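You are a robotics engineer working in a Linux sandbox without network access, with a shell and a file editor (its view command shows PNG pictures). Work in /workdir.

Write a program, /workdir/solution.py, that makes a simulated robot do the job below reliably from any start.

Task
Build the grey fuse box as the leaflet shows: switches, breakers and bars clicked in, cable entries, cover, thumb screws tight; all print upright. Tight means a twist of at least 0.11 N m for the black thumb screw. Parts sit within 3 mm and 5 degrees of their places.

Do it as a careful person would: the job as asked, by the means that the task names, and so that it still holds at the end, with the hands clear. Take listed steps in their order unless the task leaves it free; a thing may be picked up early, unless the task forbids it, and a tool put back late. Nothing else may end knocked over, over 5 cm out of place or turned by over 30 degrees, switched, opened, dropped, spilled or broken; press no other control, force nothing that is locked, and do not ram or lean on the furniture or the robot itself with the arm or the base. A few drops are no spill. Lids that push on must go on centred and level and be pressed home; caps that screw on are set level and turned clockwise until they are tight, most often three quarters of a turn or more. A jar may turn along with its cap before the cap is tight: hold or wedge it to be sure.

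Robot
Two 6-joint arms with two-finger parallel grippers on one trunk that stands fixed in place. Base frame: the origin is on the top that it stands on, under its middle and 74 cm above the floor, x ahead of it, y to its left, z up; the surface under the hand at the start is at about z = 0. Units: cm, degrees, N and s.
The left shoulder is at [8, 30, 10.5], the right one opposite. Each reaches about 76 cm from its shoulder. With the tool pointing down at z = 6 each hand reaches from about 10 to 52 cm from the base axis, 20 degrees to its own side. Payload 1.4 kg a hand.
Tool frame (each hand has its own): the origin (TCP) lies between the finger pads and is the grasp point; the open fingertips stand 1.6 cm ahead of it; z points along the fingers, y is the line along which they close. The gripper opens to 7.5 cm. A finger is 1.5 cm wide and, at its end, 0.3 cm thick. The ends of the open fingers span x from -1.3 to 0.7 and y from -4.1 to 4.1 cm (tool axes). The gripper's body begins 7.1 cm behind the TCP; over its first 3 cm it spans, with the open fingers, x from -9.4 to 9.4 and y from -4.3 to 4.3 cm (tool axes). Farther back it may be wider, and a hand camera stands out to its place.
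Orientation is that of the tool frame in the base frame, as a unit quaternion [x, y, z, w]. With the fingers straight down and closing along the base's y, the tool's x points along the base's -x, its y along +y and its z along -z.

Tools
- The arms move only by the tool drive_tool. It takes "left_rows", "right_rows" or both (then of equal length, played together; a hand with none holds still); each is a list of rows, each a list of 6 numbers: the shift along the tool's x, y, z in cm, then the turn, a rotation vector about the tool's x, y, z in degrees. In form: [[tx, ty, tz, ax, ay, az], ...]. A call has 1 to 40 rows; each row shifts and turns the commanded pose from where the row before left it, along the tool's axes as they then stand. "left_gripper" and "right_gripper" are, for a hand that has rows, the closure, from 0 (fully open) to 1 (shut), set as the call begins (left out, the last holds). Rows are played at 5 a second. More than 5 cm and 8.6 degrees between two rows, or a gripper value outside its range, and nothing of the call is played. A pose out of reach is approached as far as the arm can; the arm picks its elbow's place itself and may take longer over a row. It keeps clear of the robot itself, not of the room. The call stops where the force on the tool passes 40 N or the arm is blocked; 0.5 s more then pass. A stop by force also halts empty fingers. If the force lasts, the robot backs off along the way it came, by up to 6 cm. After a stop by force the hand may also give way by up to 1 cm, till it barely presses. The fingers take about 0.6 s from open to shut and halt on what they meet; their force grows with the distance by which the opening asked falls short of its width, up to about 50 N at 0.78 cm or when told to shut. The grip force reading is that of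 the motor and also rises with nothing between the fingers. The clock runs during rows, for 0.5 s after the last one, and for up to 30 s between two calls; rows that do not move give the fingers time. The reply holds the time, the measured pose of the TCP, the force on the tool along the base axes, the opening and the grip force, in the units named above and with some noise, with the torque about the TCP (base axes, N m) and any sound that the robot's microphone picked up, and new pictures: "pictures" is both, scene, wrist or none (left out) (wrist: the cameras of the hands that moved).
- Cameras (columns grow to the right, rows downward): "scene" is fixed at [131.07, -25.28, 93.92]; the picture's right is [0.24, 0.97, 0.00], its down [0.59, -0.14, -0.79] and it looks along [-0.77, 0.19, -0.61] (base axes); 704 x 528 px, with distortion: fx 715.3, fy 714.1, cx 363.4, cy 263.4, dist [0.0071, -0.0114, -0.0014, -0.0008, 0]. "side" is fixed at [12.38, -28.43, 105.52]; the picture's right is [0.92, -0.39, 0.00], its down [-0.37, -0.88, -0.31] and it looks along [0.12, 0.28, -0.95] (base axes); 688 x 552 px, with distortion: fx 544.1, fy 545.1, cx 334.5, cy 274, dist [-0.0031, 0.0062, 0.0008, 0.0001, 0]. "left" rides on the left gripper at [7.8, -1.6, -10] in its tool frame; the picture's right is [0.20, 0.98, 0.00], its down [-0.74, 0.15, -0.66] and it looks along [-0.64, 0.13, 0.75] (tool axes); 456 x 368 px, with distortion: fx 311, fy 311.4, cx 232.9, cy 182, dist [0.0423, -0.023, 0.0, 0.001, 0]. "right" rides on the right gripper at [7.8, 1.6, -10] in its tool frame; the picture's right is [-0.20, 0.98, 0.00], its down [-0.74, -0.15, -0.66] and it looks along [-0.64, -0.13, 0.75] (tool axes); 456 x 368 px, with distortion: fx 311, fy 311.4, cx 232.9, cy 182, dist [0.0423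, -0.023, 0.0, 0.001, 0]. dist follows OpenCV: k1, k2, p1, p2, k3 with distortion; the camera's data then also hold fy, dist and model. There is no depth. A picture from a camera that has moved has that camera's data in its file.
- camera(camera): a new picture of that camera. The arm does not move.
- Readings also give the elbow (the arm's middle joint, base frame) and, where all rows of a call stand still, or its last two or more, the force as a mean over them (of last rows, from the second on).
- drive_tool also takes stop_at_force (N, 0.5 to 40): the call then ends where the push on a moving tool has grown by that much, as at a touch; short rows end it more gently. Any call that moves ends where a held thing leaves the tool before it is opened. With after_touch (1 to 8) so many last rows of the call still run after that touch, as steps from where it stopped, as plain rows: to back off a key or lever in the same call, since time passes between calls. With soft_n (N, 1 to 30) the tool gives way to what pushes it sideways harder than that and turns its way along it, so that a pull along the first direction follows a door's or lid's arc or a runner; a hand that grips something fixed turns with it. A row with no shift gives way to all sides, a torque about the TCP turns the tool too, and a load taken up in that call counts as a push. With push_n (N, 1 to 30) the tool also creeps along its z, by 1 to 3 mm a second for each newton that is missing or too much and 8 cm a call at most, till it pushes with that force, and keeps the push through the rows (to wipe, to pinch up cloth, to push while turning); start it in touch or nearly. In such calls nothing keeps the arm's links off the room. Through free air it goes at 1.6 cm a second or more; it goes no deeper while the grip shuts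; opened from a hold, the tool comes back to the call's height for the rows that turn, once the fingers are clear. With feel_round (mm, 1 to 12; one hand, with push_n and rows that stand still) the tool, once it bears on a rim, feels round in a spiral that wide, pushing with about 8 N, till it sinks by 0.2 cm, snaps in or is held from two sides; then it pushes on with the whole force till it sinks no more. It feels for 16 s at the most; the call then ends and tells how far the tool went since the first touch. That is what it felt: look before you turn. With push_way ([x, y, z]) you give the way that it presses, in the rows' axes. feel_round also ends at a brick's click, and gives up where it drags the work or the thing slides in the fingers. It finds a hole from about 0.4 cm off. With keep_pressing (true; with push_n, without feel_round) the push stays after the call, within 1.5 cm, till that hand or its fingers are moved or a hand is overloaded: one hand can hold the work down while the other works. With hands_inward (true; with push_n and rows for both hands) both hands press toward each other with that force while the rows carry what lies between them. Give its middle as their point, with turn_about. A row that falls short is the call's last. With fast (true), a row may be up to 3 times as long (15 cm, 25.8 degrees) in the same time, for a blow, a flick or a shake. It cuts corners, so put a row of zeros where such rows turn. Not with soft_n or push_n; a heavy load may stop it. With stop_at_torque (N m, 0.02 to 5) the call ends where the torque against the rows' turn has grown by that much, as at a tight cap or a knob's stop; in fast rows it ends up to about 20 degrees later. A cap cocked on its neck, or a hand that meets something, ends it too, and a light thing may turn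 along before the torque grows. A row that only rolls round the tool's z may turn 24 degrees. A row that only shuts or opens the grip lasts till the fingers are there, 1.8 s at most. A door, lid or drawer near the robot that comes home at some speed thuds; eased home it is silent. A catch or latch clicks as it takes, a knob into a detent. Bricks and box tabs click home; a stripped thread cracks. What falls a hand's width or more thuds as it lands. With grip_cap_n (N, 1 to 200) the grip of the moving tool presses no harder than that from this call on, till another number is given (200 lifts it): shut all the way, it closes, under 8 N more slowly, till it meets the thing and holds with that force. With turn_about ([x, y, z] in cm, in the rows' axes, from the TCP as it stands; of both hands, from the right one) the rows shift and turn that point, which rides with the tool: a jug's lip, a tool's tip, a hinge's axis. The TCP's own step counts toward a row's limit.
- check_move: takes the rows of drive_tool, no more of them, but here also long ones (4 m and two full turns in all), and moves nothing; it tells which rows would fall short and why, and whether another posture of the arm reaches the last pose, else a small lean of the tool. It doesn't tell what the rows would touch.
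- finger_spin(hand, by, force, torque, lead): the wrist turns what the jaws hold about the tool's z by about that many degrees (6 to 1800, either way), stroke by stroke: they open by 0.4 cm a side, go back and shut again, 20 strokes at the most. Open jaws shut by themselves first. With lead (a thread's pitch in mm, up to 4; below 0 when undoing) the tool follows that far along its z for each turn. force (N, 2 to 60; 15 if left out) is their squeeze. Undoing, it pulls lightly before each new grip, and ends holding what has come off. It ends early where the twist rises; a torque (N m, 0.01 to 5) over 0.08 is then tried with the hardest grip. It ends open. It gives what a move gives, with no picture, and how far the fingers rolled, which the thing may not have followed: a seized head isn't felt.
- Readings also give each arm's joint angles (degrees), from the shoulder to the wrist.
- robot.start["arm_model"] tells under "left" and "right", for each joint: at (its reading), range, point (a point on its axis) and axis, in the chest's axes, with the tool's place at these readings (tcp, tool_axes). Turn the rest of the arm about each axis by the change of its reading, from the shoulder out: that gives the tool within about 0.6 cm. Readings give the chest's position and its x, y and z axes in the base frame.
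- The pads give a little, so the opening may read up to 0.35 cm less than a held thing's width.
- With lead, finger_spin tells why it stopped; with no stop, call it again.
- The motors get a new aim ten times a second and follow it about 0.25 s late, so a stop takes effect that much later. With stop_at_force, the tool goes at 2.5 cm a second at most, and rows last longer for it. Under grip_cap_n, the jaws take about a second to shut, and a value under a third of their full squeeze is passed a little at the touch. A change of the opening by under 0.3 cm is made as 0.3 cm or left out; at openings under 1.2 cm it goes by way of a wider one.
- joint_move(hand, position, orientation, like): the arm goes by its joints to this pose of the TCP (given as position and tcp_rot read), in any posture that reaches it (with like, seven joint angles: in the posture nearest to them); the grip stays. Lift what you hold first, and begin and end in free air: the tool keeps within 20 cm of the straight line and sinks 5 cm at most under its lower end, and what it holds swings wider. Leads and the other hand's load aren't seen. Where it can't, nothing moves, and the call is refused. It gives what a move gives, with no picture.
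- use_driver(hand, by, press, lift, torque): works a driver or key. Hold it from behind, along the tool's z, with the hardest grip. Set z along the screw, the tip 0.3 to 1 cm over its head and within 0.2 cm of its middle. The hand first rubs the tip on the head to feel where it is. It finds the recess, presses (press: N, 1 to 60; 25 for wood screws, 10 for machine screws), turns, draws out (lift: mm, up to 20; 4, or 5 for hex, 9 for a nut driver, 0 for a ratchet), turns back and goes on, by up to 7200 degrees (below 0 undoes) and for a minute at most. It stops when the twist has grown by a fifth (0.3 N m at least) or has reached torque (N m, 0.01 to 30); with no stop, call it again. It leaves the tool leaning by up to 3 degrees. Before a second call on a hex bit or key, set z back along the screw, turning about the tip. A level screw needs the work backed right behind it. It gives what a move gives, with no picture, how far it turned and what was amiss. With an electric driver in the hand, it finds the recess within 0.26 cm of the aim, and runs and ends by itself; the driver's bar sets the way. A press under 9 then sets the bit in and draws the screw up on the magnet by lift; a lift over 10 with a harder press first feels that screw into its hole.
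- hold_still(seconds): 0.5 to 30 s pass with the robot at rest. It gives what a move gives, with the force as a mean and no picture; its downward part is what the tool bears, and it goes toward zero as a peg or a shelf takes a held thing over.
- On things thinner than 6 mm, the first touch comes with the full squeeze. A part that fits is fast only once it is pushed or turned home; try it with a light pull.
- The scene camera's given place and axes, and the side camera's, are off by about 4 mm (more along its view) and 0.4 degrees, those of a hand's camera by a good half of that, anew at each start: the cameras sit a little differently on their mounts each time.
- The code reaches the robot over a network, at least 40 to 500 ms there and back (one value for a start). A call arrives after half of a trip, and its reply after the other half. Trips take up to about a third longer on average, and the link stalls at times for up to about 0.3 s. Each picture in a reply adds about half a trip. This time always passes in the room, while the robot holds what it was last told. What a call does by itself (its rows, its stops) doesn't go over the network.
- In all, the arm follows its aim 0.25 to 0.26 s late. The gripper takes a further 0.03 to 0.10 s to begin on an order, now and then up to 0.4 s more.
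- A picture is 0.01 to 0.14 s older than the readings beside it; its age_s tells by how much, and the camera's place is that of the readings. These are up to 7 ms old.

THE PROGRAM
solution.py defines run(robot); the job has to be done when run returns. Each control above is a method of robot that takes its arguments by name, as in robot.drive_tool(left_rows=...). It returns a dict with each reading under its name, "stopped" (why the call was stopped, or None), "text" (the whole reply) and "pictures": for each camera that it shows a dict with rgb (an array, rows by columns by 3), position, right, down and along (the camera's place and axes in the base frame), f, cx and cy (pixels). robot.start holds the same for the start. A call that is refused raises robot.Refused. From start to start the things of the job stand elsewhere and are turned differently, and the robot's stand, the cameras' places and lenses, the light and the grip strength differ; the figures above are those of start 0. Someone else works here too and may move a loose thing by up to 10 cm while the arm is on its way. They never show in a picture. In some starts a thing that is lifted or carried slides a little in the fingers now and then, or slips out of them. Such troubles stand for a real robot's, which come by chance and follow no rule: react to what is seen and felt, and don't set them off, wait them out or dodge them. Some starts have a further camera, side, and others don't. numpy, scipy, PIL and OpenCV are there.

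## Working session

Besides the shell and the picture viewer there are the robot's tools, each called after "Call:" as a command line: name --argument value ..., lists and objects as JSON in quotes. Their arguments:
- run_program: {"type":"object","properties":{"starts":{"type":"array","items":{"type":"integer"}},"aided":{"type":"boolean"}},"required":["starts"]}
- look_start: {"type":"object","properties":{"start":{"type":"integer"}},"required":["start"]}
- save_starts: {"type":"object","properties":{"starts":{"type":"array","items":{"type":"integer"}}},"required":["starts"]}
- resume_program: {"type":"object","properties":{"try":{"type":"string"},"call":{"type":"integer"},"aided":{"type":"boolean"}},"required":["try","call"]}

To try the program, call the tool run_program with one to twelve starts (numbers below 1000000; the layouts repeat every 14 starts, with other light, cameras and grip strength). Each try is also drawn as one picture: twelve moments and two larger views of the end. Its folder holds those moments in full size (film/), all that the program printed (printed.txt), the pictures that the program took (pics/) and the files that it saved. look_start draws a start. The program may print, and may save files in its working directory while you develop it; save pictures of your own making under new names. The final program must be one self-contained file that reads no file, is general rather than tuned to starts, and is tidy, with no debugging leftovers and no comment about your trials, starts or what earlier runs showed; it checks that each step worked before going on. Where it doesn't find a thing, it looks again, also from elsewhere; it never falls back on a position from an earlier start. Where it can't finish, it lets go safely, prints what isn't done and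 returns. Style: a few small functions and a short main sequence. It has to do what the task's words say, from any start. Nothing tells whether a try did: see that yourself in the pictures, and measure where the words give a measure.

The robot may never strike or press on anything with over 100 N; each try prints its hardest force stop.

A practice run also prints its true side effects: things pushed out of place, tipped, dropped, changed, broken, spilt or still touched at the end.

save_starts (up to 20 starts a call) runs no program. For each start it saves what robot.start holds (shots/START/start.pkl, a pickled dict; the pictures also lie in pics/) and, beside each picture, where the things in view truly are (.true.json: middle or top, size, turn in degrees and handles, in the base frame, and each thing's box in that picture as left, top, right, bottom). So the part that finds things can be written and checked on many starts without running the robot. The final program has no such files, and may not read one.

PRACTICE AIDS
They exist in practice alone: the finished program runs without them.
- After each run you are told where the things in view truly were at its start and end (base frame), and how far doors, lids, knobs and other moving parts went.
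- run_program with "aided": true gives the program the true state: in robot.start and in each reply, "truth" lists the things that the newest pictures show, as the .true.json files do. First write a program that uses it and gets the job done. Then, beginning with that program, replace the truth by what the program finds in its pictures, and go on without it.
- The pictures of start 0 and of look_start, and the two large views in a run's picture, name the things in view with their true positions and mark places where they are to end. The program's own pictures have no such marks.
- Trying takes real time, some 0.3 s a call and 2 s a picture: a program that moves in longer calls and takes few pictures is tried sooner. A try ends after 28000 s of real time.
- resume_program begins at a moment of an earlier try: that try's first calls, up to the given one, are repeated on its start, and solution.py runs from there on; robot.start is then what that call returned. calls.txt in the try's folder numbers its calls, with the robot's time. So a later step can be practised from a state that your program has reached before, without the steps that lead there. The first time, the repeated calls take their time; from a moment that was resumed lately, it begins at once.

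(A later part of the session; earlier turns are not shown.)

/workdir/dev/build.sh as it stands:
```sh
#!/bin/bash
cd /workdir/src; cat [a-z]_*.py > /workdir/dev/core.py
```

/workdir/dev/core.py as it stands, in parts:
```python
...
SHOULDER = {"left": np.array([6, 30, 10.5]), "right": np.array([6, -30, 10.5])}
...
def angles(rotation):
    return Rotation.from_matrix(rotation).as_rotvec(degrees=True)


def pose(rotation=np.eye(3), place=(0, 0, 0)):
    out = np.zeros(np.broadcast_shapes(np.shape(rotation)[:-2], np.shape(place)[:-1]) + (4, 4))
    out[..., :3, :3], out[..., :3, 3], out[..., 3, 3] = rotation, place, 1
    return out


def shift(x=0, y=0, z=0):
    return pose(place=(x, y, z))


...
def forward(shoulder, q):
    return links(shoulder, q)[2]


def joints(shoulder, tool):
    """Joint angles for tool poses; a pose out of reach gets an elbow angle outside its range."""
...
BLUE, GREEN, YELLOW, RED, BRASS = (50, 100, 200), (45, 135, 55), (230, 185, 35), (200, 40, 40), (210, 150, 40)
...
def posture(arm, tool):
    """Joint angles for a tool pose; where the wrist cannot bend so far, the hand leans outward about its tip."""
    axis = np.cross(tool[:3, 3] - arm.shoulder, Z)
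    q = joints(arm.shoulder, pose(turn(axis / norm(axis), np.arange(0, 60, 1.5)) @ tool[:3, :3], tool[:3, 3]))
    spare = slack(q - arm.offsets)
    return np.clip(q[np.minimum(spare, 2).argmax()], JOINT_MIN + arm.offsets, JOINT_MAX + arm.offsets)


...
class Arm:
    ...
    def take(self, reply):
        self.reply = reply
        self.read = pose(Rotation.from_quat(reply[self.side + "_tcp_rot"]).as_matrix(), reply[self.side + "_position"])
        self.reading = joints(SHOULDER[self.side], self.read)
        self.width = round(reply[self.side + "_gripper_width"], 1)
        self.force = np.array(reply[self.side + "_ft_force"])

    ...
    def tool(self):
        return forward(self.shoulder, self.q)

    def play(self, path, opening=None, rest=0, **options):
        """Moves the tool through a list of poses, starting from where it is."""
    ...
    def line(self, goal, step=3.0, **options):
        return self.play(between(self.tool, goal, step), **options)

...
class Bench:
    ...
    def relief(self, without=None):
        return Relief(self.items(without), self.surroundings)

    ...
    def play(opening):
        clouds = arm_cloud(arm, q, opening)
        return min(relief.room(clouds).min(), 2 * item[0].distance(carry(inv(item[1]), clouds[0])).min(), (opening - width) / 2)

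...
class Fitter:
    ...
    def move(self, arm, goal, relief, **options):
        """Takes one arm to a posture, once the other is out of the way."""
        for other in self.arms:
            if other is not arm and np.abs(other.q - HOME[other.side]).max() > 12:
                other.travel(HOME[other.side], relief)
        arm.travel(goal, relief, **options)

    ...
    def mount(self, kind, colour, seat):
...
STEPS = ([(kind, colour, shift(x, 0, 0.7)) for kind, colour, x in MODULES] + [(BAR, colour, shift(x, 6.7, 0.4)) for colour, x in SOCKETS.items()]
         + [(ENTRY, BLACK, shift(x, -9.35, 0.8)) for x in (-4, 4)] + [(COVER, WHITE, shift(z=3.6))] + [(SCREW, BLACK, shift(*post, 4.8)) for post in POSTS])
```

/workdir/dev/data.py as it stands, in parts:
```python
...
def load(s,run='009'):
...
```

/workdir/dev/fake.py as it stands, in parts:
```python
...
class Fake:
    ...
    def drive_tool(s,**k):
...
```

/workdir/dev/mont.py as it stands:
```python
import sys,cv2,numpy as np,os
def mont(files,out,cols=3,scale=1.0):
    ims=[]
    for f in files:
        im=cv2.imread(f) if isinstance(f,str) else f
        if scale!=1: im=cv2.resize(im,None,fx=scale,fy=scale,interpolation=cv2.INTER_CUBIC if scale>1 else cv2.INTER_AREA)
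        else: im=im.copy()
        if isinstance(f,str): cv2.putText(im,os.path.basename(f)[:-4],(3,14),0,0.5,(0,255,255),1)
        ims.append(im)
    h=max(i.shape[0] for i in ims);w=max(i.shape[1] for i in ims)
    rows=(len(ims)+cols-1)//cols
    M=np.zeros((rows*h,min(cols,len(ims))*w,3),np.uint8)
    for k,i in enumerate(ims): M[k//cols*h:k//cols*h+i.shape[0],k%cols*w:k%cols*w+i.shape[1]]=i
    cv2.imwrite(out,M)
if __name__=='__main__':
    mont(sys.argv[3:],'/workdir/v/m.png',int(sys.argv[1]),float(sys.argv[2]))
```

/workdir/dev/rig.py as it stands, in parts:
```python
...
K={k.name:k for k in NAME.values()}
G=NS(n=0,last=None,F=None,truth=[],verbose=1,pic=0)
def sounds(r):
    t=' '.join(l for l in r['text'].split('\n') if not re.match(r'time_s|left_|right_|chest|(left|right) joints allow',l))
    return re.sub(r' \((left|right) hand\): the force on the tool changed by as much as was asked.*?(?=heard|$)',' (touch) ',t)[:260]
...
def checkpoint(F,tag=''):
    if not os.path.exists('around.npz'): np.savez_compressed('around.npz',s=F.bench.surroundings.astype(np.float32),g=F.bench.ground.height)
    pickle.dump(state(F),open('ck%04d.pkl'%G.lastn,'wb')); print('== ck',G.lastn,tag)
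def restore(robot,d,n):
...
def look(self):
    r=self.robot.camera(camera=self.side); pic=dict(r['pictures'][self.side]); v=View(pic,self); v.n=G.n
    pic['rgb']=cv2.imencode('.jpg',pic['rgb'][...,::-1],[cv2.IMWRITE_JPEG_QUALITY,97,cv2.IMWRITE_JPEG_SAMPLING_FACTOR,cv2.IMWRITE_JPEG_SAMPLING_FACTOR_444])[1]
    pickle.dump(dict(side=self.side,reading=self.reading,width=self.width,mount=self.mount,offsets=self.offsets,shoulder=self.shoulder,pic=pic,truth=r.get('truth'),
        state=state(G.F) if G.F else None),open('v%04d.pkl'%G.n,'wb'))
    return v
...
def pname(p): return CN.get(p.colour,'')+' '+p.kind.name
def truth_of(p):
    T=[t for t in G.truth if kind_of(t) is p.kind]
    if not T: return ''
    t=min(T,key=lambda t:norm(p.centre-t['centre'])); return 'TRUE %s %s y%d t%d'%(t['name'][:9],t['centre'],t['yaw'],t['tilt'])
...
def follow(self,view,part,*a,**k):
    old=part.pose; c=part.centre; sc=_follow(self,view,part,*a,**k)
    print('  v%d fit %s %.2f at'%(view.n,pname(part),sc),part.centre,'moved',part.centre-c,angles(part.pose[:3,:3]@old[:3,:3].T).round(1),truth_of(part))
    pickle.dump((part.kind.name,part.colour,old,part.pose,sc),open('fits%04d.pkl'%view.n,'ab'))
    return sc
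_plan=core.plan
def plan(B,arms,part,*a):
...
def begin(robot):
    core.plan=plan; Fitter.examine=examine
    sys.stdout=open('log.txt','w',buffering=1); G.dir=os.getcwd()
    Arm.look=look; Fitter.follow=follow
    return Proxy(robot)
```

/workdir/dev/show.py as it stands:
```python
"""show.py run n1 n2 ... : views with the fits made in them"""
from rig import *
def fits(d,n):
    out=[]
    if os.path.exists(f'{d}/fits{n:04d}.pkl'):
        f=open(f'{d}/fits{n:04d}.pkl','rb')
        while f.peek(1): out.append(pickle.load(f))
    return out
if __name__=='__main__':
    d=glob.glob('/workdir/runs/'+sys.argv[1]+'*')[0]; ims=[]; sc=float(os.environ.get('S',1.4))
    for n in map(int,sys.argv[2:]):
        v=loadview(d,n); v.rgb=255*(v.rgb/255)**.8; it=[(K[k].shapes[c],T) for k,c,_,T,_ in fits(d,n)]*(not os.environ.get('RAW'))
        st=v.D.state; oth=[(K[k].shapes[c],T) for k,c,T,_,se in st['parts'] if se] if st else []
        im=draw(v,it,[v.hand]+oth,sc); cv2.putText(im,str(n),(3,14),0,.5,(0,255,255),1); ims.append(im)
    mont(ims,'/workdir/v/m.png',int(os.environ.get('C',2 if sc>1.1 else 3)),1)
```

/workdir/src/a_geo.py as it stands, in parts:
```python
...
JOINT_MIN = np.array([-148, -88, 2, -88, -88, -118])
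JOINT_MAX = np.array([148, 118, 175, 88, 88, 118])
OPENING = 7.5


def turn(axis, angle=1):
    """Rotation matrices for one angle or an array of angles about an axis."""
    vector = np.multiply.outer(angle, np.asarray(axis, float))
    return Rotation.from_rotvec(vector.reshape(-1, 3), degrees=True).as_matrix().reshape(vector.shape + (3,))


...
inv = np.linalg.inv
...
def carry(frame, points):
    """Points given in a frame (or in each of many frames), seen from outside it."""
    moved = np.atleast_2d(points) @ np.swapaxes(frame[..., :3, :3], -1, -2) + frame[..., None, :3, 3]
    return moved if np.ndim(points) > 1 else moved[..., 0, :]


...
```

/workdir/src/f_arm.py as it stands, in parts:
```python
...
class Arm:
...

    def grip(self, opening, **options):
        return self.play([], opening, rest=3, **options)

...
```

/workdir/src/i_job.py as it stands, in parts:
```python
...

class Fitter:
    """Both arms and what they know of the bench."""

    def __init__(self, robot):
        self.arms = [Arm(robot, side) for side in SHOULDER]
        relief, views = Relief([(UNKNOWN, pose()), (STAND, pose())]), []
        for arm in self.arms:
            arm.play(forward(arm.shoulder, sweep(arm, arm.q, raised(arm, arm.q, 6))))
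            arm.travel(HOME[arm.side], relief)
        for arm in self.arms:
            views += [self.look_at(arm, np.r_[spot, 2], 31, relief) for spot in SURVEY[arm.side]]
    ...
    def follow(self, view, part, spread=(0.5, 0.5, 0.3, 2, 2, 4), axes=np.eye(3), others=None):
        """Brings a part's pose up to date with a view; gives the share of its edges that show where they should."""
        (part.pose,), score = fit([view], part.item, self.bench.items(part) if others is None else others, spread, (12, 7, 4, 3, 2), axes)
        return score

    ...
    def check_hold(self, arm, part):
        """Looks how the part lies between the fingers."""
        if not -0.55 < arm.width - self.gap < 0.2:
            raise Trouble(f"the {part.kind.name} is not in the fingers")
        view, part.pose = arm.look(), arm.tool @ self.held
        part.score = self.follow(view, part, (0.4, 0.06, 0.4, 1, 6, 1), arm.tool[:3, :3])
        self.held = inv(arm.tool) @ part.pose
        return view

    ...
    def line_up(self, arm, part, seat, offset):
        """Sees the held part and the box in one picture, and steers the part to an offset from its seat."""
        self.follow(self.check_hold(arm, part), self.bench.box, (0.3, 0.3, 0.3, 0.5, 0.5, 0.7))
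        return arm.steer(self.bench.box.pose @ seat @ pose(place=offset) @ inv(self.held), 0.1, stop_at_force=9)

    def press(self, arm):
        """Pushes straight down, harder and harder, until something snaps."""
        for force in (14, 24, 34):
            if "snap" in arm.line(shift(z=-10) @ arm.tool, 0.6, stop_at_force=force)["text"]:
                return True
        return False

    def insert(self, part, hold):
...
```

```bash
cd /workdir; cat runs/011_start1/log.txt | cut -c1-190 | grep -v "fit  box"
```

```text
 examined v86 black switch 0.72 [41.82 16.85  5.01] moved [0.16 0.09 0.12] t0 TRUE black tri [41.5, 16.6, 5.0] y-90 t0
 plan black switch c7 l w4.5 (42,17 t0) T20 p0.6 | l w4.5 (36,3 t1) T20 p0.6
  v88 fit black switch 0.79 at [41.62 16.79  4.93] moved [-0.2  -0.06 -0.08] [-0.1  0.1  0.1] TRUE black tri [41.5, 16.6, 5.0] y-90 t0
  v93 fit black switch 0.70 at [41.56 16.6   4.93] moved [-0.05 -0.18 -0.  ] [-0.1 -0.2 -0.2] TRUE black tri [41.5, 16.6, 5.0] y-90 t0
  v100 fit black switch 0.71 at [41.45 16.73  7.6 ] moved [-0.    0.05  0.  ] [ 0.  -0.1  0.2] TRUE black tri [41.3, 16.6, 7.7] y-90 t1
 plan black switch c6 l w4.7 (36,3 t1) T20 p0.4
  v102 fit black switch 0.75 at [35.98  1.97  8.89] moved [ 0.01 -0.04 -0.02] [-0.3 -0.1  0.1] TRUE black tri [35.8, 1.8, 8.8] y-91 t1
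  v105 fit black switch 0.73 at [36.23  2.75  9.2 ] moved [ 0.01  0.02 -0.01] [ 0.4 -0.1  0.1] TRUE black tri [36.0, 2.6, 9.1] y-90 t0
  v107 fit black switch 0.72 at [36.31  2.79  9.19] moved [ 0.  0. -0.] [ 0.1 -0.   0.1] TRUE black tri [36.1, 2.6, 9.1] y-90 t0
   before press [ 0.04 -0.    0.12 -0.14 -0.15 -0.12]
   #110 167s l17 [ 3.28 -0.1   9.46] {'stop_at_force': 14} at [36.1   2.92  9.07] F [-1.4  1.1 -0.1] w 4.47 stopped in row 6 (touch) 
   #111 170s l17 [ 3.46 -0.34  9.39] {'stop_at_force': 24} at [35.89  2.9   9.06] F [ 0.   0.2 -0.8] w 4.47 stopped in row 9 (touch) 
   #112 174s l17 [ 3.82 -0.66  9.24] {'stop_at_force': 34} at [35.65  2.81  8.89] F [-1.4  1.   3.5] w 4.47 stopped in row 14 (touch) 
   after press False [ 1.09  0.06  0.01  5.53 -7.3   0.76]
  v115 fit black switch 0.21 at [35.8   2.4   5.72] moved [-0.11  0.17 -0.07] [ 0.2 -0.1 -0.2] TRUE black tri [36.0, 2.7, 5.8] y-89 t0
== ck 114 blue breaker
 examined v119 blue breaker 0.73 [28.7  25.61  4.89] moved [0.08 0.19 0.27] t1 TRUE blue circ [28.5, 25.2, 5.0] y-90 t0
 plan blue breaker c12 l w4.5 (29,26 t1) T20 p0.9 | l w4.5 (36,0 t0) T20 p0.1
  v121 fit blue breaker 0.87 at [28.55 25.4   4.81] moved [-0.15 -0.21 -0.08] [-0.2 -0.1  0. ] TRUE blue circ [28.5, 25.2, 5.0] y-90 t0
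  v124 fit blue breaker 0.76 at [28.58 25.27  4.8 ] moved [ 0.03 -0.13 -0.01] [-0.4 -0.2 -0.2] TRUE blue circ [28.5, 25.2, 5.0] y-90 t0
  v129 fit blue breaker 0.70 at [28.29 25.39  7.29] moved [0.01 0.03 0.05] [ 0.  -0.3 -0. ] TRUE blue circ [28.2, 25.2, 7.5] y-90 t1
 plan blue breaker c7 l w4.6 (36,0 t0) T20 p0.2
  v131 fit blue breaker 0.76 at [36.25 -0.95  9.88] moved [ 0.01  0.01 -0.01] [ 0.2 -0.1  0.1] TRUE blue circ [36.2, -1.0, 9.7] y-90 t1
   #134 204s l1 [-0.19 -0.01 -0.19] {'stop_at_force': 9} at [36.13 -0.17 12.3 ] F [ 1.4 -0.9 -0.6] w 4.44 stopped in row 1 (touch) 
  v135 fit blue breaker 0.76 at [36.07  0.13  9.01] moved [ 0.   -0.02  0.01] [-0.5 -0.   0. ] TRUE blue circ [35.9, 0.0, 8.9] y-90 t1
   #137 206s l1 [-0.23  0.03 -0.26] {'stop_at_force': 9} at [36.19 -0.21 12.37] F [ 0.6  0.3 -0.6] w 4.44 stopped in row 1 (touch) 
  v138 fit blue breaker 0.75 at [36.15  0.08  9.07] moved [-0. -0. -0.] [ 0.1 -0.   0. ] TRUE blue circ [36.0, 0.0, 8.9] y-90 t1
   before press [-0.02  0.04  0.45  0.2  -0.32  0.14]
   #143 214s l17 [ 3.32 -0.16  9.44] {'stop_at_force': 14} at [36.05 -0.22  9.12] F [-0.9  1.5 -0.4] w 4.44 heard: snap stopped in row 7 (touch) 
   after press True [ 0.22  0.02 -0.05  1.29 -2.03  0.06]
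  v146 fit blue breaker 0.67 at [36.16  0.09  5.84] moved [0.08 0.13 0.02] [0.3 0.3 0.4] TRUE blue circ [36.0, 0.0, 5.7] y-90 t1
== ck 145 blue breaker
 examined v150 blue breaker 0.77 [28.82 15.92  4.88] moved [0.23 0.07 0.13] t0 TRUE blue circ [28.5, 15.6, 5.0] y-90 t0
 plan blue breaker c8 l w4.5 (29,16 t0) T20 p0.9 | l w4.5 (36,-2 t0) T20 p0.4
  v152 fit blue breaker 0.86 at [28.66 15.81  4.83] moved [-0.17 -0.11 -0.05] [-0.1  0.3 -0. ] TRUE blue circ [28.5, 15.6, 5.0] y-90 t0
  v157 fit blue breaker 0.69 at [28.67 15.73  4.87] moved [ 0.01 -0.08  0.04] [-0.3 -0.3  0.1] TRUE blue circ [28.5, 15.6, 5.0] y-90 t0
Traceback (most recent call last):
  File "/workdir/dev/exp3.py", line 6, in run
    for step in STEPS[1:12]: F.mount(*step)
                             ~~~~~~~^^^^^^^
  File "/workdir/dev/core.py", line 1161, in mount
    self.pick(part, hold)
    ~~~~~~~~~^^^^^^^^^^^^
  File "/workdir/dev/core.py", line 1103, in pick
    self.check_hold(arm, part)
    ~~~~~~~~~~~~~~~^^^^^^^^^^^
  File "/workdir/dev/core.py", line 1108, in check_hold
    raise Trouble(f"the {part.kind.name} is not in the fingers")
core.Trouble: the breaker is not in the fingers
```

```bash
cd /workdir; tail -8 runs/011_start1/calls.txt | cut -c1-200; ls runs/011_start1 | head -50 | tr '\n' ' '; cat runs/011_start1/printed.txt | head; dev/py dev/show.py 011 115 138 152 157
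```

```text
154 229.2 s drive_tool
155 230.1 s drive_tool
156 231.1 s drive_tool
157 231.3 s camera
158 233.0 s drive_tool
159 234.0 s drive_tool
160 235.5 s drive_tool
161 236.9 s drive_tool
around.npz calls.txt ck0114.pkl ck0145.pkl film film.png fits0088.pkl fits0093.pkl fits0100.pkl fits0102.pkl fits0105.pkl fits0107.pkl fits0115.pkl fits0121.pkl fits0124.pkl fits0129.pkl fits0131.pkl fits0135.pkl fits0138.pkl fits0146.pkl fits0152.pkl fits0157.pkl log.txt pics printed.txt solution.py v0084.pkl v0086.pkl v0088.pkl v0093.pkl v0100.pkl v0102.pkl v0105.pkl v0107.pkl v0115.pkl v0117.pkl v0119.pkl v0121.pkl v0124.pkl v0129.pkl v0131.pkl v0135.pkl v0138.pkl v0146.pkl v0148.pkl v0150.pkl v0152.pkl v0157.pkl 
```

View /workdir/v/m.png

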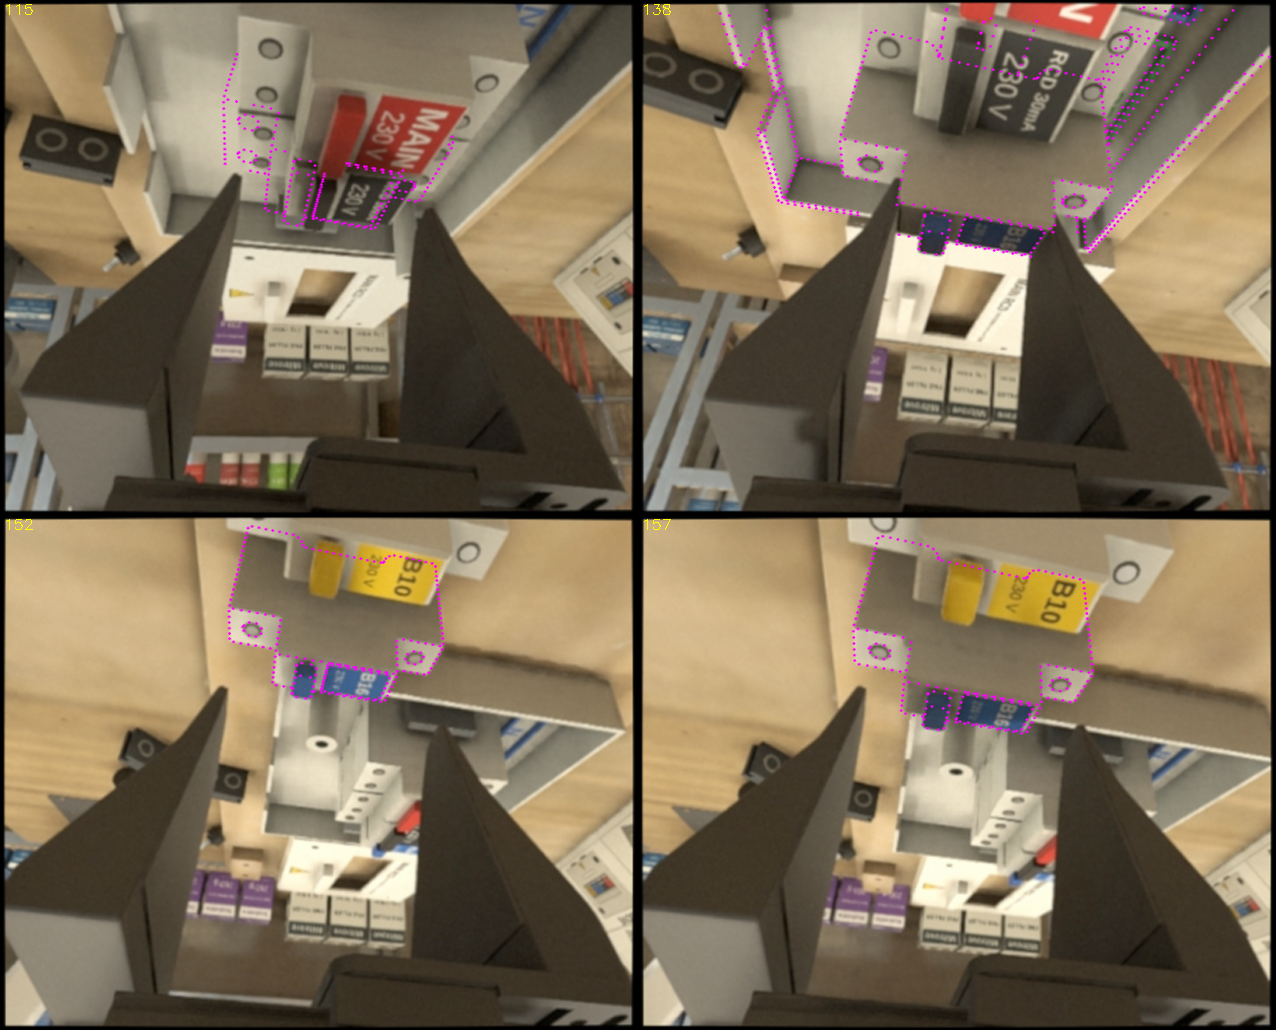

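```bash
cd /workdir; sed -i 's/verbose=1/verbose=2/' dev/rig.py; cat > dev/exp3.py <<'E'
from rig import *
def run(robot):
    robot=begin(robot); F=restore(robot,'/workdir/runs/011_start1',145); B=F.bench
    try:
        F.mount(*STEPS[3])
    except Exception as e: print(repr(e))
    out=[]
    for A,p,args in ((F.arms[1],(17,-18,0),(0,0,0)),(F.arms[1],(17,-18,0),(70,20,0)),(F.arms[1],(24,12,1.2),(40,25,0)),(F.arms[0],(42,20,1.2),(0,10,0)),(F.arms[0],(42,20,1.2),(60,-10,20)),(F.arms[0],(24,-1,1.2),(-50,25,-15))):
      try:
        T=tool(np.array(p)+(0,0,3.),*args)
        F.move(A,posture(A,T),B.relief(),opening=0.)
        A.line(shift(z=-4)@A.tool,.5,stop_at_force=10); A.play([],rest=3)
        r0=A.read; rec=[]; cmd=r0
        for k in (1,1,1,-1,-1,-1):
            row=np.r_[-1.5*k*cmd[2,:3],0,0,0]; cmd=cmd@pose(place=row[:3])
            A.take(robot.drive_tool(**{A.side+'_rows':[(row/2).tolist()]*2+[[0]*6]*3}))
            rec.append((cmd,A.read,A.reply[A.side+'_mean force'],A.reply[A.side+'_torque']))
        out.append((A.side,r0,rec)); A.line(shift(z=3)@A.tool)
      except Exception as e: print(repr(e))
    pickle.dump(out,open('stiff.pkl','wb'))
E
```

```text
(no output)
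```

Call:
resume_program --try "011_start1" --call 145

```text
start 1: the program ran to its end; ended at 355 s after 79 calls; force stops 1, the hardest at 51 N; side effects: none; picture: runs/012_start1/film.png
truly, at the start (base frame, cm): black cable entry middle [22.5, -6.0, 2.6], turned -13.0 degrees; black cable entry middle [16.6, -5.3, 1.4], turned 131.0 degrees; white fuse box cover middle [39.5, -26.0, 3.3], turned -90.0 degrees; red main switch middle [41.5, 23.6, 5.0], turned -90.0 degrees; black trip switch middle [41.5, 16.6, 5.0], turned -90.0 degrees; blue circuit breaker middle [28.5, 15.6, 5.0], turned -90.0 degrees; blue circuit breaker middle [28.5, 25.2, 5.0], turned -90.0 degrees; blue circuit breaker middle [28.5, 30.0, 5.0], turned -90.0 degrees; yellow circuit breaker middle [28.5, 20.4, 5.0], turned -90.0 degrees; yellow circuit breaker middle [28.5, 34.8, 5.0], turned -90.0 degrees; blue neutral bar middle [49.7, 24.1, 1.9], turned -125.0 degrees; green earth bar middle [49.9, 33.3, 1.9], turned 3.0 degrees; black thumb screw middle [13.6, -12.1, 1.3], turned 14.0 degrees; black thumb screw middle [20.5, -24.2, 1.9], turned 28.0 degrees; grey fuse box middle [36.0, 0.0, 4.2], turned -90.0 degrees; fuse box kit board middle [36.0, 0.0, 1.5], turned -90.0 degrees
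truly, at the end (base frame, cm): black cable entry middle [22.5, -6.0, 2.6], turned -13.0 degrees; black cable entry middle [16.6, -5.3, 1.4], turned 131.0 degrees; white fuse box cover middle [39.5, -26.0, 3.3], turned -90.0 degrees; red main switch middle [36.0, 6.2, 5.7], turned -90.0 degrees; black trip switch middle [36.0, 2.7, 5.8], turned -90.0 degrees; blue circuit breaker middle [36.0, -2.0, 5.8], turned -90.0 degrees; blue circuit breaker middle [36.0, 0.0, 5.7], turned -90.0 degrees; blue circuit breaker middle [28.5, 30.0, 5.0], turned -90.0 degrees; yellow circuit breaker middle [28.5, 20.4, 5.0], turned -90.0 degrees; yellow circuit breaker middle [28.5, 34.8, 5.0], turned -90.0 degrees; blue neutral bar middle [49.7, 24.1, 1.9], turned -125.0 degrees; green earth bar middle [49.9, 33.3, 1.9], turned 3.0 degrees; black thumb screw middle [13.6, -12.1, 1.3], turned 14.0 degrees; black thumb screw middle [20.5, -24.2, 1.9], turned 28.0 degrees; fuse box kit board middle [36.0, 0.0, 1.5], turned -90.0 degrees; grey fuse box middle [36.1, -0.1, 4.2], turned -90.0 degrees
```

```bash
cd /workdir; cat runs/012_start1/log.txt | cut -c1-200 | sed -n '1,62p' | grep -v "fit  box"
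```

```text
   #146 221s l11 [  7.72 -13.01  -1.83] {'left_gripper': 0.0} at [26.49 12.91 14.09] F [ 0.5  0.6 -0.1] w 7.5 
   #148 223s l5 [ 4.16 -3.58  1.63] {'left_gripper': 0.0} at [27.31 19.04 14.03] F [ 0.4 -1.8  2.7] w 7.5 
 examined v149 blue breaker 0.76 [28.81 15.92  4.87] moved [0.22 0.07 0.12] t0 
 plan blue breaker c8 l w4.5 (29,16 t0) T20 p0.9 | l w4.5 (36,-2 t0) T20 p0.4
   #150 228s l6 [-0.84  1.64  1.94] {'left_gripper': 0.10666666666666669} at [28.65 17.44 12.39] F [-3.   2.2 -3.5] w 6.7 
  v151 fit blue breaker 0.87 at [28.64 15.72  4.85] moved [-0.17 -0.2  -0.02] [-0.1  0.1 -0.1] 
   #152 230s l2 [-0.31  0.07  2.21] {'stop_at_force': 12} at [28.69 16.42 10.65] F [-0.2  0.6  1.7] w 6.7 
   #153 231s l1 [0.09 0.03 0.23] {'stop_at_force': 12} at [28.79 16.37 10.39] F [ 0.5 -0.1  2.5] w 6.7 
  v154 fit blue breaker 0.71 at [28.62 15.69  4.84] moved [-0.02 -0.03 -0.01] [-0.3  0.  -0.1] 
   #155 233s l2 [-0.01 -0.1   2.19] {'stop_at_force': 12} at [28.89 15.72  8.43] F [ 3.6 -1.1  2.6] w 6.7 
   #156 234s l1 [-0.04 -0.2   0.12] {'stop_at_force': 12} at [28.65 15.69  8.2 ] F [ 2.9 -0.1 -0.1] w 6.7 
   #157 235s l1 [-0.08  0.05 -0.1 ] {'stop_at_force': 12} at [28.65 15.7   8.18] F [ 0.5  0.3 -1. ] w 6.7 
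   #158 236s l1 [-0.1   0.05 -0.12] {'stop_at_force': 12} at [28.63 15.62  8.17] F [-0.5  1.2 -0.9] w 6.7 
   #159 237s l3 [0. 0. 0.] {'left_gripper': 1.0} at [28.66 15.62  8.18] F [1.9 0.3 0. ] w 4.46 
   #160 239s l3 [-0.99  0.03 -2.83]  at [28.45 15.59 10.96] F [-2.2  1.1 -3.4] w 4.46 
  v161 fit blue breaker 0.72 at [28.35 15.66  7.67] moved [ 0.   -0.01  0.03] [ 0.1 -0.2 -0.1] 
 plan blue breaker c6 l w4.7 (36,-2 t0) T20 p0.4
   #162 243s l12 [-17.8    7.63   4.49]  at [36.4  -2.89 12.77] F [ 3.6 -3.9  1. ] w 4.43 
  v163 fit blue breaker 0.34 at [36.35 -2.77  9.48] moved [ 0.   -0.13 -0.12] [ 1.  -0.3 -0.3] 
   #164 245s l1 [ 1.   -0.16 -0.21] {'stop_at_force': 9} at [36.16 -2.07 12.66] F [ 4.1 -4.1  1.3] w 4.43 
   #165 246s l1 [ 0.19  0.08 -0.06] {'stop_at_force': 9} at [36.32 -1.84 12.61] F [ 2.1 -2.3  0.4] w 4.43 
  v166 fit blue breaker 0.28 at [36.27 -1.81  9.38] moved [0.   0.01 0.05] [ 0.1 -0.1 -0. ] 
   #167 248s l1 [ 0.05 -0.04  0.07] {'stop_at_force': 9} at [36.27 -1.8  12.64] F [ 2.1 -2.5  0.5] w 4.43 
   #168 248s l1 [0.02 0.01 0.12] {'stop_at_force': 9} at [36.28 -1.81 12.46] F [ 2.2 -2.5  0.1] w 4.43 
  v169 fit blue breaker 0.28 at [36.22 -1.76  9.32] moved [0.   0.03 0.09] [-1.1  0.   0. ] 
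   #170 251s l3 [ 1.11 -0.05  3.04] {'stop_at_force': 9} at [36.3  -1.77 10.11] F [ 0.2 -0.5  2.3] w 4.43 
   #171 252s l1 [ 0.28 -0.06  0.84] {'stop_at_force': 9} at [36.27 -1.8  10.11] F [-1.5  0.1  0. ] w 4.43 stopped in row 1 (touch) 
   before press [ 0.14  0.08  1.05  0.62 -1.15 -0.5 ]
   #172 254s l17 [ 3.48 -0.21  9.38] {'stop_at_force': 14} at [36.23 -1.78  9.91] F [-5.8  5.1 -4.2] w 4.43 stopped in row 6 (touch) 
   #173 258s l17 [ 3.67 -0.36  9.3 ] {'stop_at_force': 24} at [36.03 -2.22  9.37] F [-2.2  1.7 -3.3] w 4.43 heard: snap stopped in row 11 (touch) 
   after press True [ 1.15  0.07  0.36  2.55 -6.   -0.55]
   #174 260s l3 [0. 0. 0.] {'left_gripper': 0.21333333333333326} at [36.08 -2.2   9.37] F [-0.3  0.2 -0.6] w 5.93 
   #175 261s l4 [ 0.09  0.09 -4.51]  at [35.89 -0.31 13.04] F [ 0.3 -1.9 -1.4] w 5.93 
  v176 fit blue breaker 0.34 at [36.21 -2.31  6.1 ] moved [ 0.1   0.13 -0.17] [-0.1  0.7 -1.6] 
   #177 265s l15 [ 28.83  23.62 -21.72]  at [27.31 38.11 21.7 ] F [ 0.9  0.4 -0.3] w 5.93 
   #178 268s r9 [18.67 16.42 16.71] {'right_gripper': 1.0} at [ 16.73 -17.55   3.45] F [ 1.3 -0.4  3.2] w 0.0 
   #179 270s r9 [-0.05 -0.22  4.  ] {'stop_at_force': 10} at [ 16.66 -17.6    1.81] F [0.6 0.5 0.5] w 0.0 stopped in row 7 (touch) 
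   #180 271s r3 [0. 0. 0.]  at [ 16.64 -17.62   1.84] F [-1.3  0.1  0. ] w 0.0 
   #181 273s r5 [-0.02 -0.09  1.5 ]  at [ 16.63 -17.57   1.73] F [-1.  -1.9 17.9] w 0.0 
   #182 275s r5 [-0.02 -0.09  1.5 ]  at [ 16.4  -17.74   1.43] F [-1.1 -4.7 30.3] w 0.0 
   #183 276s r5 [-0.02 -0.09  1.5 ]  at [ 16.09 -17.64   1.86] F [-0.2 -0.2  1.6] w 0.0 stops so far: 1, the hardest at 51 N stopped in row 2 (right hand): the force on the tool passed its limit at 51
KeyError('right_mean force')
Trouble('no clear way for the arm')
   #184 280s r14 [-15.19  26.54   1.5 ] {'right_gripper': 1.0} at [23.94 12.14  4.01] F [1.  2.1 2.3] w 0.0 stops so far: 1, the hardest at 51 N
   #185 281s r9 [ 1.72 -0.1   3.61] {'stop_at_force': 10} at [23.78 11.87  3.32] F [-1.6 -3.  -0.4] w 0.0 stops so far: 1, the hardest at 51 N stopped in row 6 (touch) 
   #186 283s r3 [0. 0. 0.]  at [23.78 11.88  3.32] F [-0.9 -3.5 -0.8] w 0.0 stops so far: 1, the hardest at 51 N
   #187 284s r5 [ 0.64 -0.03  1.36]  at [23.82 12.06  3.23] F [0.3 2.9 8.3] w 0.0 stops so far: 1, the hardest at 51 N
   #188 286s r5 [ 0.64 -0.03  1.36]  at [23.86 12.02  3.14] F [-0.3 -0.7 13.8] w 0.0 stops so far: 1, the hardest at 51 N
   #189 288s r5 [ 0.64 -0.03  1.36]  at [24.   12.38  3.07] F [-2.3 -3.8 16.8] w 0.0 stops so far: 1, the hardest at 51 N
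   #190 290s r5 [-0.64  0.03 -1.36]  at [24.01 12.42  3.15] F [-1.5 -4.  10.9] w 0.0 stops so far: 1, the hardest at 51 N
   #191 291s r5 [-0.64  0.03 -1.36]  at [24.03 12.42  3.21] F [-3.3 -5.8  2. ] w 0.0 stops so far: 1, the hardest at 51 N
   #192 293s r5 [-0.64  0.03 -1.36]  at [23.82 11.97  3.81] F [-1.7 -4.5 -1.4] w 0.0 stops so far: 1, the hardest at 51 N
   #193 294s r2 [-1.32  0.05 -2.7 ]  at [23.78 11.89  5.77] F [-1.9 -6.2 -2.3] w 0.0 stops so far: 1, the hardest at 51 N
   #194 299s r22 [  3.09 -53.38 -21.66]  at [ 27.82 -36.95  21.95] F [ 3.4 -0.2  3.5] w 0.0 stops so far: 1, the hardest at 51 N
   #195 302s l10 [ -4.76 -21.36  20.98] {'left_gripper': 1.0} at [41.97 19.99  4.7 ] F [1.8 0.  1.7] w 0.0 stops so far: 1, the hardest at 51 N
   #196 304s l9 [ 0.78 -0.06  3.93] {'stop_at_force': 10} at [41.86 19.84  2.86] F [-3.1  0.9 -0.9] w 0.0 stops so far: 1, the hardest at 51 N stopped in row 8 (touch) 
   #197 306s l3 [0. 0. 0.]  at [41.87 19.84  2.87] F [-1.8 -0.8  0.3] w 0.0 stops so far: 1, the hardest at 51 N
   #198 308s l5 [ 0.28 -0.04  1.47]  at [41.87 19.82  2.81] F [ 2.1 -1.1  8.5] w 0.0 stops so far: 1, the hardest at 51 N
   #199 309s l5 [ 0.28 -0.04  1.47]  at [41.87 19.88  2.75] F [ 0.8 -0.7 15.3] w 0.0 stops so far: 1, the hardest at 51 N
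```

```bash
cd /workdir; dev/py dev/show.py 012 169 176; cat > dev/stiff.py <<'E'
from dv import *
out=pickle.load(open('/workdir/runs/012_start1/stiff.pkl','rb'))
def jac(sh,q):
    T=forward(sh,q); Tq=forward(sh,q+1e-3*np.eye(6)); return np.c_[(Tq[:,:3,3]-T[:3,3])/100,np.radians(angles(Tq[:,:3,:3]@T[:3,:3].T))].T/np.radians(1e-3)
for side,r0,rec in out:
    sh=SHOULDER[side]; print(side,joints(sh,r0).round())
    for cmd,read,f,t in rec:
        q=joints(sh,read); dq=q-joints(sh,cmd); tau=jac(sh,q).T@np.r_[f,t]
        print('  dq',dq.round(1),'tau',tau.round(1),'k',(tau/np.radians(dq)).round(),np.array(f),np.array(t))
E
dev/py dev/stiff.py
```

```text
right [68. 30. 88. 39. 10. 25.]
  dq [ 0.  -1.1 -1.4  1.8 -0.   0. ] tau [-0.2 -3.8 -3.3 -1.1  0.1  0.1] k [-522.  196.  133.  -34. -134.  145.] [1.45 2.6  8.56] [-0.13  0.11 -0.03]
  dq [ 0.  -2.9 -1.9  3.1  0.1 -0.3] tau [ 0.3 -5.9 -4.  -0.6 -0.   0. ] k [596. 118. 123. -11.  -5.  -4.] [-0.82 -0.15 14.08] [-0.18  0.11  0.  ]
  dq [ 0.2 -4.3 -2.7  4.   0.5 -0.2] tau [ 0.2 -7.1 -3.9 -0.   0.1 -0.1] k [72. 94. 84. -1. 11. 19.] [-2.01 -3.46 17.24] [-0.22  0.09  0.01]
  dq [ 0.2 -3.2 -1.   1.1  0.5 -0.2] tau [ 0.1 -3.9 -1.8  0.3  0.1 -0.1] k [ 27.  71. 104.  16.   7.  17.] [-1.6  -3.3   9.78] [-0.12  0.06  0.01]
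  dq [ 0.2 -1.7  0.1 -1.   0.6 -0.3] tau [ 0.  -0.4  1.4  1.4  0.1 -0.2] k [  2.  13. 611. -77.   6.  33.] [-2.58 -6.2   1.89] [ 0.02 -0.06  0.03]
  dq [ 0.2 -0.9  0.5 -0.6  0.5 -0.2] tau [-0.   0.8  1.8  1.2  0.  -0.2] k [  -8.  -51.  218. -119.    5.   40.] [-1.78 -4.64 -1.06] [-0.01 -0.05  0.05]
left [-16.  25.  96.  50.  -4. -16.]
  dq [-0.  -1.  -2.   3.   0.   0.1] tau [ 0.2 -2.8 -2.1 -0.  -0.1  0.1] k [ -378.   169.    60.    -1. -1193.    47.] [0.95 0.49 8.37] [ 0.    0.17 -0.03]
  dq [ 0.1 -2.7 -3.   5.   0.1  0.1] tau [ 0.1 -5.5 -4.2 -0.3  0.   0. ] k [ 76. 118.  81.  -3.   6.   3.] [ 1.68 -0.16 15.81] [-0.02  0.18  0.  ]
  dq [ 0.2 -4.5 -3.7  7.   0.   0.2] tau [ 0.  -7.5 -4.8  0.5  0.1 -0. ] k [ 5. 96. 73.  4. 66. -4.] [-1.5   0.32 22.3 ] [0.   0.24 0.05]
  dq [ 0.1 -3.2 -2.1  4.2  0.   0.2] tau [ 0.  -4.4 -2.1  0.9  0.   0. ] k [ 5. 78. 56. 12. 28. 15.] [-3.42  0.96 13.42] [-0.01  0.08  0.01]
  dq [ 0.1 -1.7 -0.9  1.7  0.1  0.2] tau [ 0.1 -0.8  1.3  1.6 -0.   0.1] k [ 46.  26. -85.  54. -13.  24.] [-6.64  2.07  3.61] [-0.01 -0.04  0.  ]
  dq [ 0.1 -0.2 -0.3  0.6  0.1  0.2] tau [ 0.1  0.4  1.1  0.8 -0.   0. ] k [ 123.  -96. -241.   73.  -12.   15.] [-3.12  1.26 -0.55] [-0.06 -0.03  0.  ]
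left [ -9.  44.  69.  83.   1. -66.]
  dq [ 0.  -0.6 -1.9  2.   0.4  0.2] tau [ 0.6 -3.7 -3.4 -0.9  0.3 -0.2] k [756. 342. 105. -27.  41. -90.] [ 7.31 -0.67  8.9 ] [0.07 0.01 0.04]
  dq [ 0.2 -2.9 -1.5  2.6  0.8  0.1] tau [ 0.8 -5.  -3.7 -0.2  0.3 -0.1] k [292.  98. 143.  -5.  20. -90.] [ 5.32  0.51 12.87] [ 0.14 -0.04  0.04]
  dq [ 0.4 -3.9 -2.9  5.   1.3  0.3] tau [ 1.2 -7.1 -4.9  0.1  0.4 -0.1] k [168. 103.  97.   1.  18. -20.] [ 6.2   1.45 18.88] [0.14 0.   0.06]
  dq [ 0.4 -2.9 -1.4  2.5  1.3  0.3] tau [ 0.8 -4.3 -2.6  0.3  0.2 -0. ] k [ 98.  83. 108.   7.  10.  -3.] [ 2.25  1.31 11.43] [ 0.05 -0.09  0.06]
  dq [ 0.4 -1.3 -0.6  1.1  1.2  0.3] tau [ 0.3 -1.1  0.6  1.3  0.   0.2] k [ 40.  46. -55.  70.   0.  40.] [-4.53  1.92  3.96] [-0.08 -0.05  0.04]
  dq [ 0.3 -0.3 -0.1 -0.4  0.4  0.3] tau [-0.   0.5  1.3  1.  -0.1  0.2] k [  -7.  -94. -539. -139.  -14.   50.] [-4.64  1.3  -0.51] [-0.08 -0.04 -0.03]
left [-54.  10. 118.  26.  12.  -4.]
  dq [-0.1 -1.5 -1.6  2.3  0.1 -0.2] tau [ 0.4 -3.  -2.5 -0.3  0.1 -0. ] k [-293.  116.   90.   -9.   70.    4.] [0.78 1.   9.53] [ 0.2   0.07 -0.04]
  dq [ 0.1 -3.3 -2.3  3.1  0.8 -0.4] tau [ 0.8 -5.2 -3.3 -0.   0.2 -0.1] k [356.  89.  83.  -1.  15.   8.] [-0.38  4.99 16.49] [ 0.18  0.08 -0.02]
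  dq [ 0.4 -5.  -2.8  2.5  2.  -0.5] tau [ 0.7 -6.4 -3.5  0.3  0.5 -0.1] k [89. 73. 70.  6. 14. 15.] [-2.3   7.91 20.35] [ 0.19  0.14 -0.05]
  dq [ 0.4 -3.2 -1.4 -0.7  1.9 -0.5] tau [ 0.6 -3.5 -1.5  0.4  0.2 -0. ] k [ 95.  63.  61. -32.   8.   1.] [-1.39  6.36 11.11] [-0.08  0.08 -0.08]
  dq [-0.2 -1.4 -0.5 -2.4  0.6 -0.4] tau [ 0.  -0.8 -0.1  0.2  0.1 -0. ] k [-17.  34.  14.  -5.  13.   2.] [-0.94  2.01  2.57] [-0.09  0.02 -0.02]
  dq [-0.  -0.   0.3 -1.1  0.5 -0.1] tau [-0.1  0.4  0.5  0.2  0.   0.1] k [ 280. -976.  115.   -8.    4.  -26.] [-0.52  0.64 -1.24] [-0.12 -0.04 -0.04]
```

View /workdir/v/m.png

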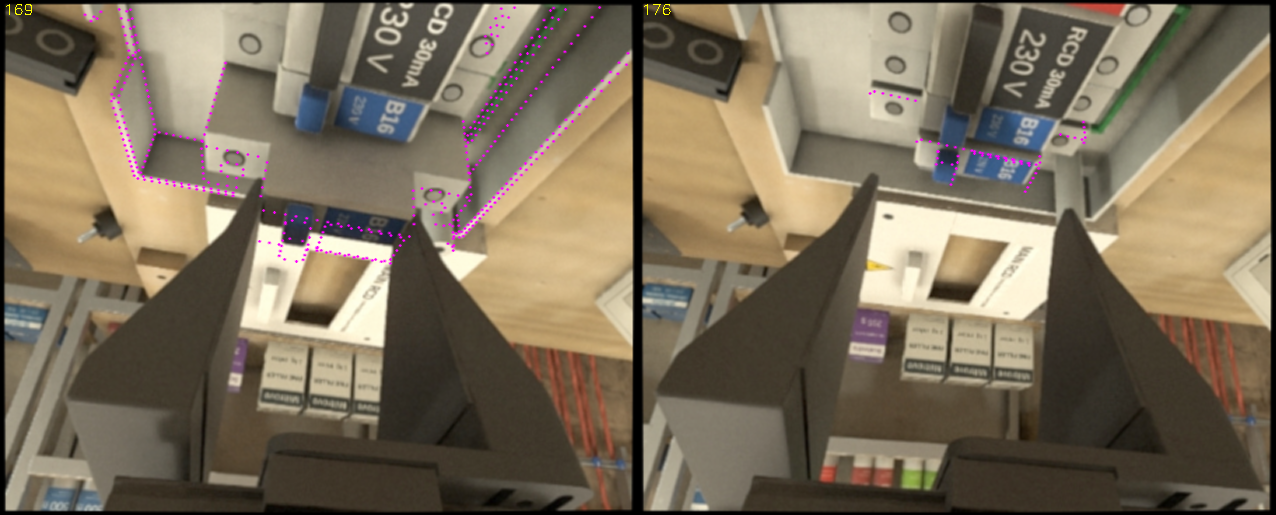

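```bash
cd /workdir; python3 - <<'E'
s=open('src/a_geo.py').read()
s=s.replace("OPENING = 7.5\n","STIFFNESS = np.radians([8000, 8000, 8000, 1000, 1000, 1000])  # N cm per degree\nOPENING = 7.5\n")
open('src/a_geo.py','w').write(s)
s=open('src/f_arm.py').read()
s=s.replace("    def grip(self",'''    def push(self, point, force):
        """Presses straight down at a point, then eases off. Each joint is strained by its own share, so the hand does not tilt."""
        levers = (carry(forward(self.shoulder, self.q + 0.01 * np.eye(6)), carry(inv(self.tool), point)) - point) / np.radians(0.01)
        strain = np.linspace(0, 1.6 * force + 6, 16)[1:, None] * (levers @ -Z) / STIFFNESS
        return self.play(forward(self.shoulder, self.offsets + np.clip(self.reading + strain, JOINT_MIN, JOINT_MAX)), stop_at_force=force)

    def grip(self''')
open('src/f_arm.py','w').write(s)
s=open('src/i_job.py').read()
s=s.replace('''        view, part.pose = arm.look(), arm.tool @ self.held
        part.score = self.follow(view, part, (0.4, 0.06, 0.4, 1, 6, 1), arm.tool[:3, :3])
''','''        view, best = arm.look(), (-1, None)
        for x, z, swing in SLIDES:
            part.pose = arm.tool @ pose(turn(Y, swing), (x, 0, z + 1)) @ shift(z=-1) @ self.held
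            best = max(best, (self.follow(view, part, (0.4, 0.06, 0.4, 1, 6, 1), arm.tool[:3, :3]), part.pose), key=lambda pair: pair[0])
            if best[0] > 0.62:
                break
        part.score, part.pose = best
''')
s=s.replace("\n\nclass Fitter","SLIDES = [(0, 0, 0), (0, 0.5, 0), (0.5, 0, 0), (-0.5, 0, 0), (0, 0, 12), (0, 0, -12), (0.5, 0.5, 0), (-0.5, 0.5, 0), (0, 1, 0), (0, -0.5, 0)]\n\n\nclass Fitter")
s=s.replace('''    def press(self, arm):
        """Pushes straight down, harder and harder, until something snaps."""
        for force in (14, 24, 34):
            if "snap" in arm.line(shift(z=-10) @ arm.tool, 0.6, stop_at_force=force)["text"]:
                return True
        return False
''','''    def press(self, arm):
        """Pushes straight down, harder and harder, until something snaps."""
        for force in (14, 24, 34):
            if "snap" in arm.push((arm.tool @ self.held)[:3, 3], force)["text"]:
                return True
        return False
''')
s=s.replace("0.1, stop_at_force=9)","0.1, stop_at_force=13)")
open('src/i_job.py','w').write(s)
s=open('dev/rig.py').read()
s=s.replace("|(left|right) joints allow'","|(left|right) joints allow|stops so far'")
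s=s.replace("""    print('  v%d fit %s %.2f at'%(view.n,pname(part),sc),part.centre,'moved',part.centre-c,angles(part.pose[:3,:3]@old[:3,:3].T).round(1),truth_of(part))
    pickle.dump((part.kind.name,part.colour,old,part.pose,sc),open('fits%04d.pkl'%view.n,'ab'))
    return sc
""","""    if not G.quiet: note(view,part,old,sc)
    return sc
def note(view,part,old,sc):
    print('  v%d fit %s %.2f at'%(view.n,pname(part),sc),part.centre,'moved',part.centre-carry(old,part.kind.shape.centre),angles(part.pose[:3,:3]@old[:3,:3].T).round(1),truth_of(part))
    pickle.dump((part.kind.name,part.colour,old,part.pose,sc),open('fits%04d.pkl'%view.n,'ab'))
_check=Fitter.check_hold
def check_hold(self,arm,part):
    old=arm.tool@self.held; G.quiet=1
    try: v=_check(self,arm,part)
    finally: G.quiet=0
    note(v,part,old,part.score); return v
""").replace("verbose=2,","verbose=2,quiet=0,").replace("    core.plan=plan;","    core.plan=plan; Fitter.check_hold=check_hold;")
open('dev/rig.py','w').write(s)
E
cat > dev/exp3.py <<'E'
from rig import *
def run(robot):
    robot=begin(robot); F=restore(robot,'/workdir/runs/010_start1',82); B=F.bench
    next(p for p in B.parts if p.colour==RED).seated=True
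    for step in STEPS[1:12]:
        for k in range(3):
            try: F.mount(*step); break
            except Exception: traceback.print_exc(limit=-1,file=sys.stdout)
    checkpoint(F,'cover on')
E
bash dev/build.sh; dev/py -c "import rig"
```

```text
(no output)
```

Call:
resume_program --try "010_start1" --call 82 --aided true

```text
start 1: the program ran to its end; ended at 748 s after 408 calls; force stops 0; side effects: none; picture: runs/013_start1/film.png
truly, at the start (base frame, cm): black cable entry middle [22.5, -6.0, 2.6], turned -13.0 degrees; black cable entry middle [16.6, -5.3, 1.4], turned 131.0 degrees; white fuse box cover middle [39.5, -26.0, 3.3], turned -90.0 degrees; red main switch middle [41.5, 23.6, 5.0], turned -90.0 degrees; black trip switch middle [41.5, 16.6, 5.0], turned -90.0 degrees; blue circuit breaker middle [28.5, 15.6, 5.0], turned -90.0 degrees; blue circuit breaker middle [28.5, 25.2, 5.0], turned -90.0 degrees; blue circuit breaker middle [28.5, 30.0, 5.0], turned -90.0 degrees; yellow circuit breaker middle [28.5, 20.4, 5.0], turned -90.0 degrees; yellow circuit breaker middle [28.5, 34.8, 5.0], turned -90.0 degrees; blue neutral bar middle [49.7, 24.1, 1.9], turned -125.0 degrees; green earth bar middle [49.9, 33.3, 1.9], turned 3.0 degrees; black thumb screw middle [13.6, -12.1, 1.3], turned 14.0 degrees; black thumb screw middle [20.5, -24.2, 1.9], turned 28.0 degrees; grey fuse box middle [36.0, 0.0, 4.2], turned -90.0 degrees; fuse box kit board middle [36.0, 0.0, 1.5], turned -90.0 degrees
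truly, at the end (base frame, cm): black cable entry middle [26.3, -4.0, 5.2], turned -77.0 degrees; black cable entry middle [16.6, -5.3, 1.4], turned 131.0 degrees; white fuse box cover middle [35.3, -0.5, 9.0], turned -91.0 degrees; red main switch middle [36.0, 6.3, 5.7], turned -90.0 degrees; black trip switch middle [36.0, 2.7, 5.7], turned -90.0 degrees; blue circuit breaker middle [36.0, -1.8, 5.7], turned -90.0 degrees; blue circuit breaker middle [36.1, 0.0, 5.7], turned -90.0 degrees; blue circuit breaker middle [36.0, -3.7, 5.7], turned -90.0 degrees; yellow circuit breaker middle [36.0, -5.5, 5.7], turned -90.0 degrees; yellow circuit breaker middle [35.4, -7.3, 5.9], turned -90.0 degrees; blue neutral bar middle [51.3, 23.1, 1.5], turned -120.0 degrees; green earth bar middle [42.7, -2.9, 2.9], turned -90.0 degrees; black thumb screw middle [13.6, -12.1, 1.3], turned 14.0 degrees; black thumb screw middle [20.5, -24.2, 1.9], turned 28.0 degrees; grey fuse box middle [36.0, 0.0, 4.2], turned -90.0 degrees; fuse box kit board middle [36.0, 0.0, 1.5], turned -90.0 degrees
```

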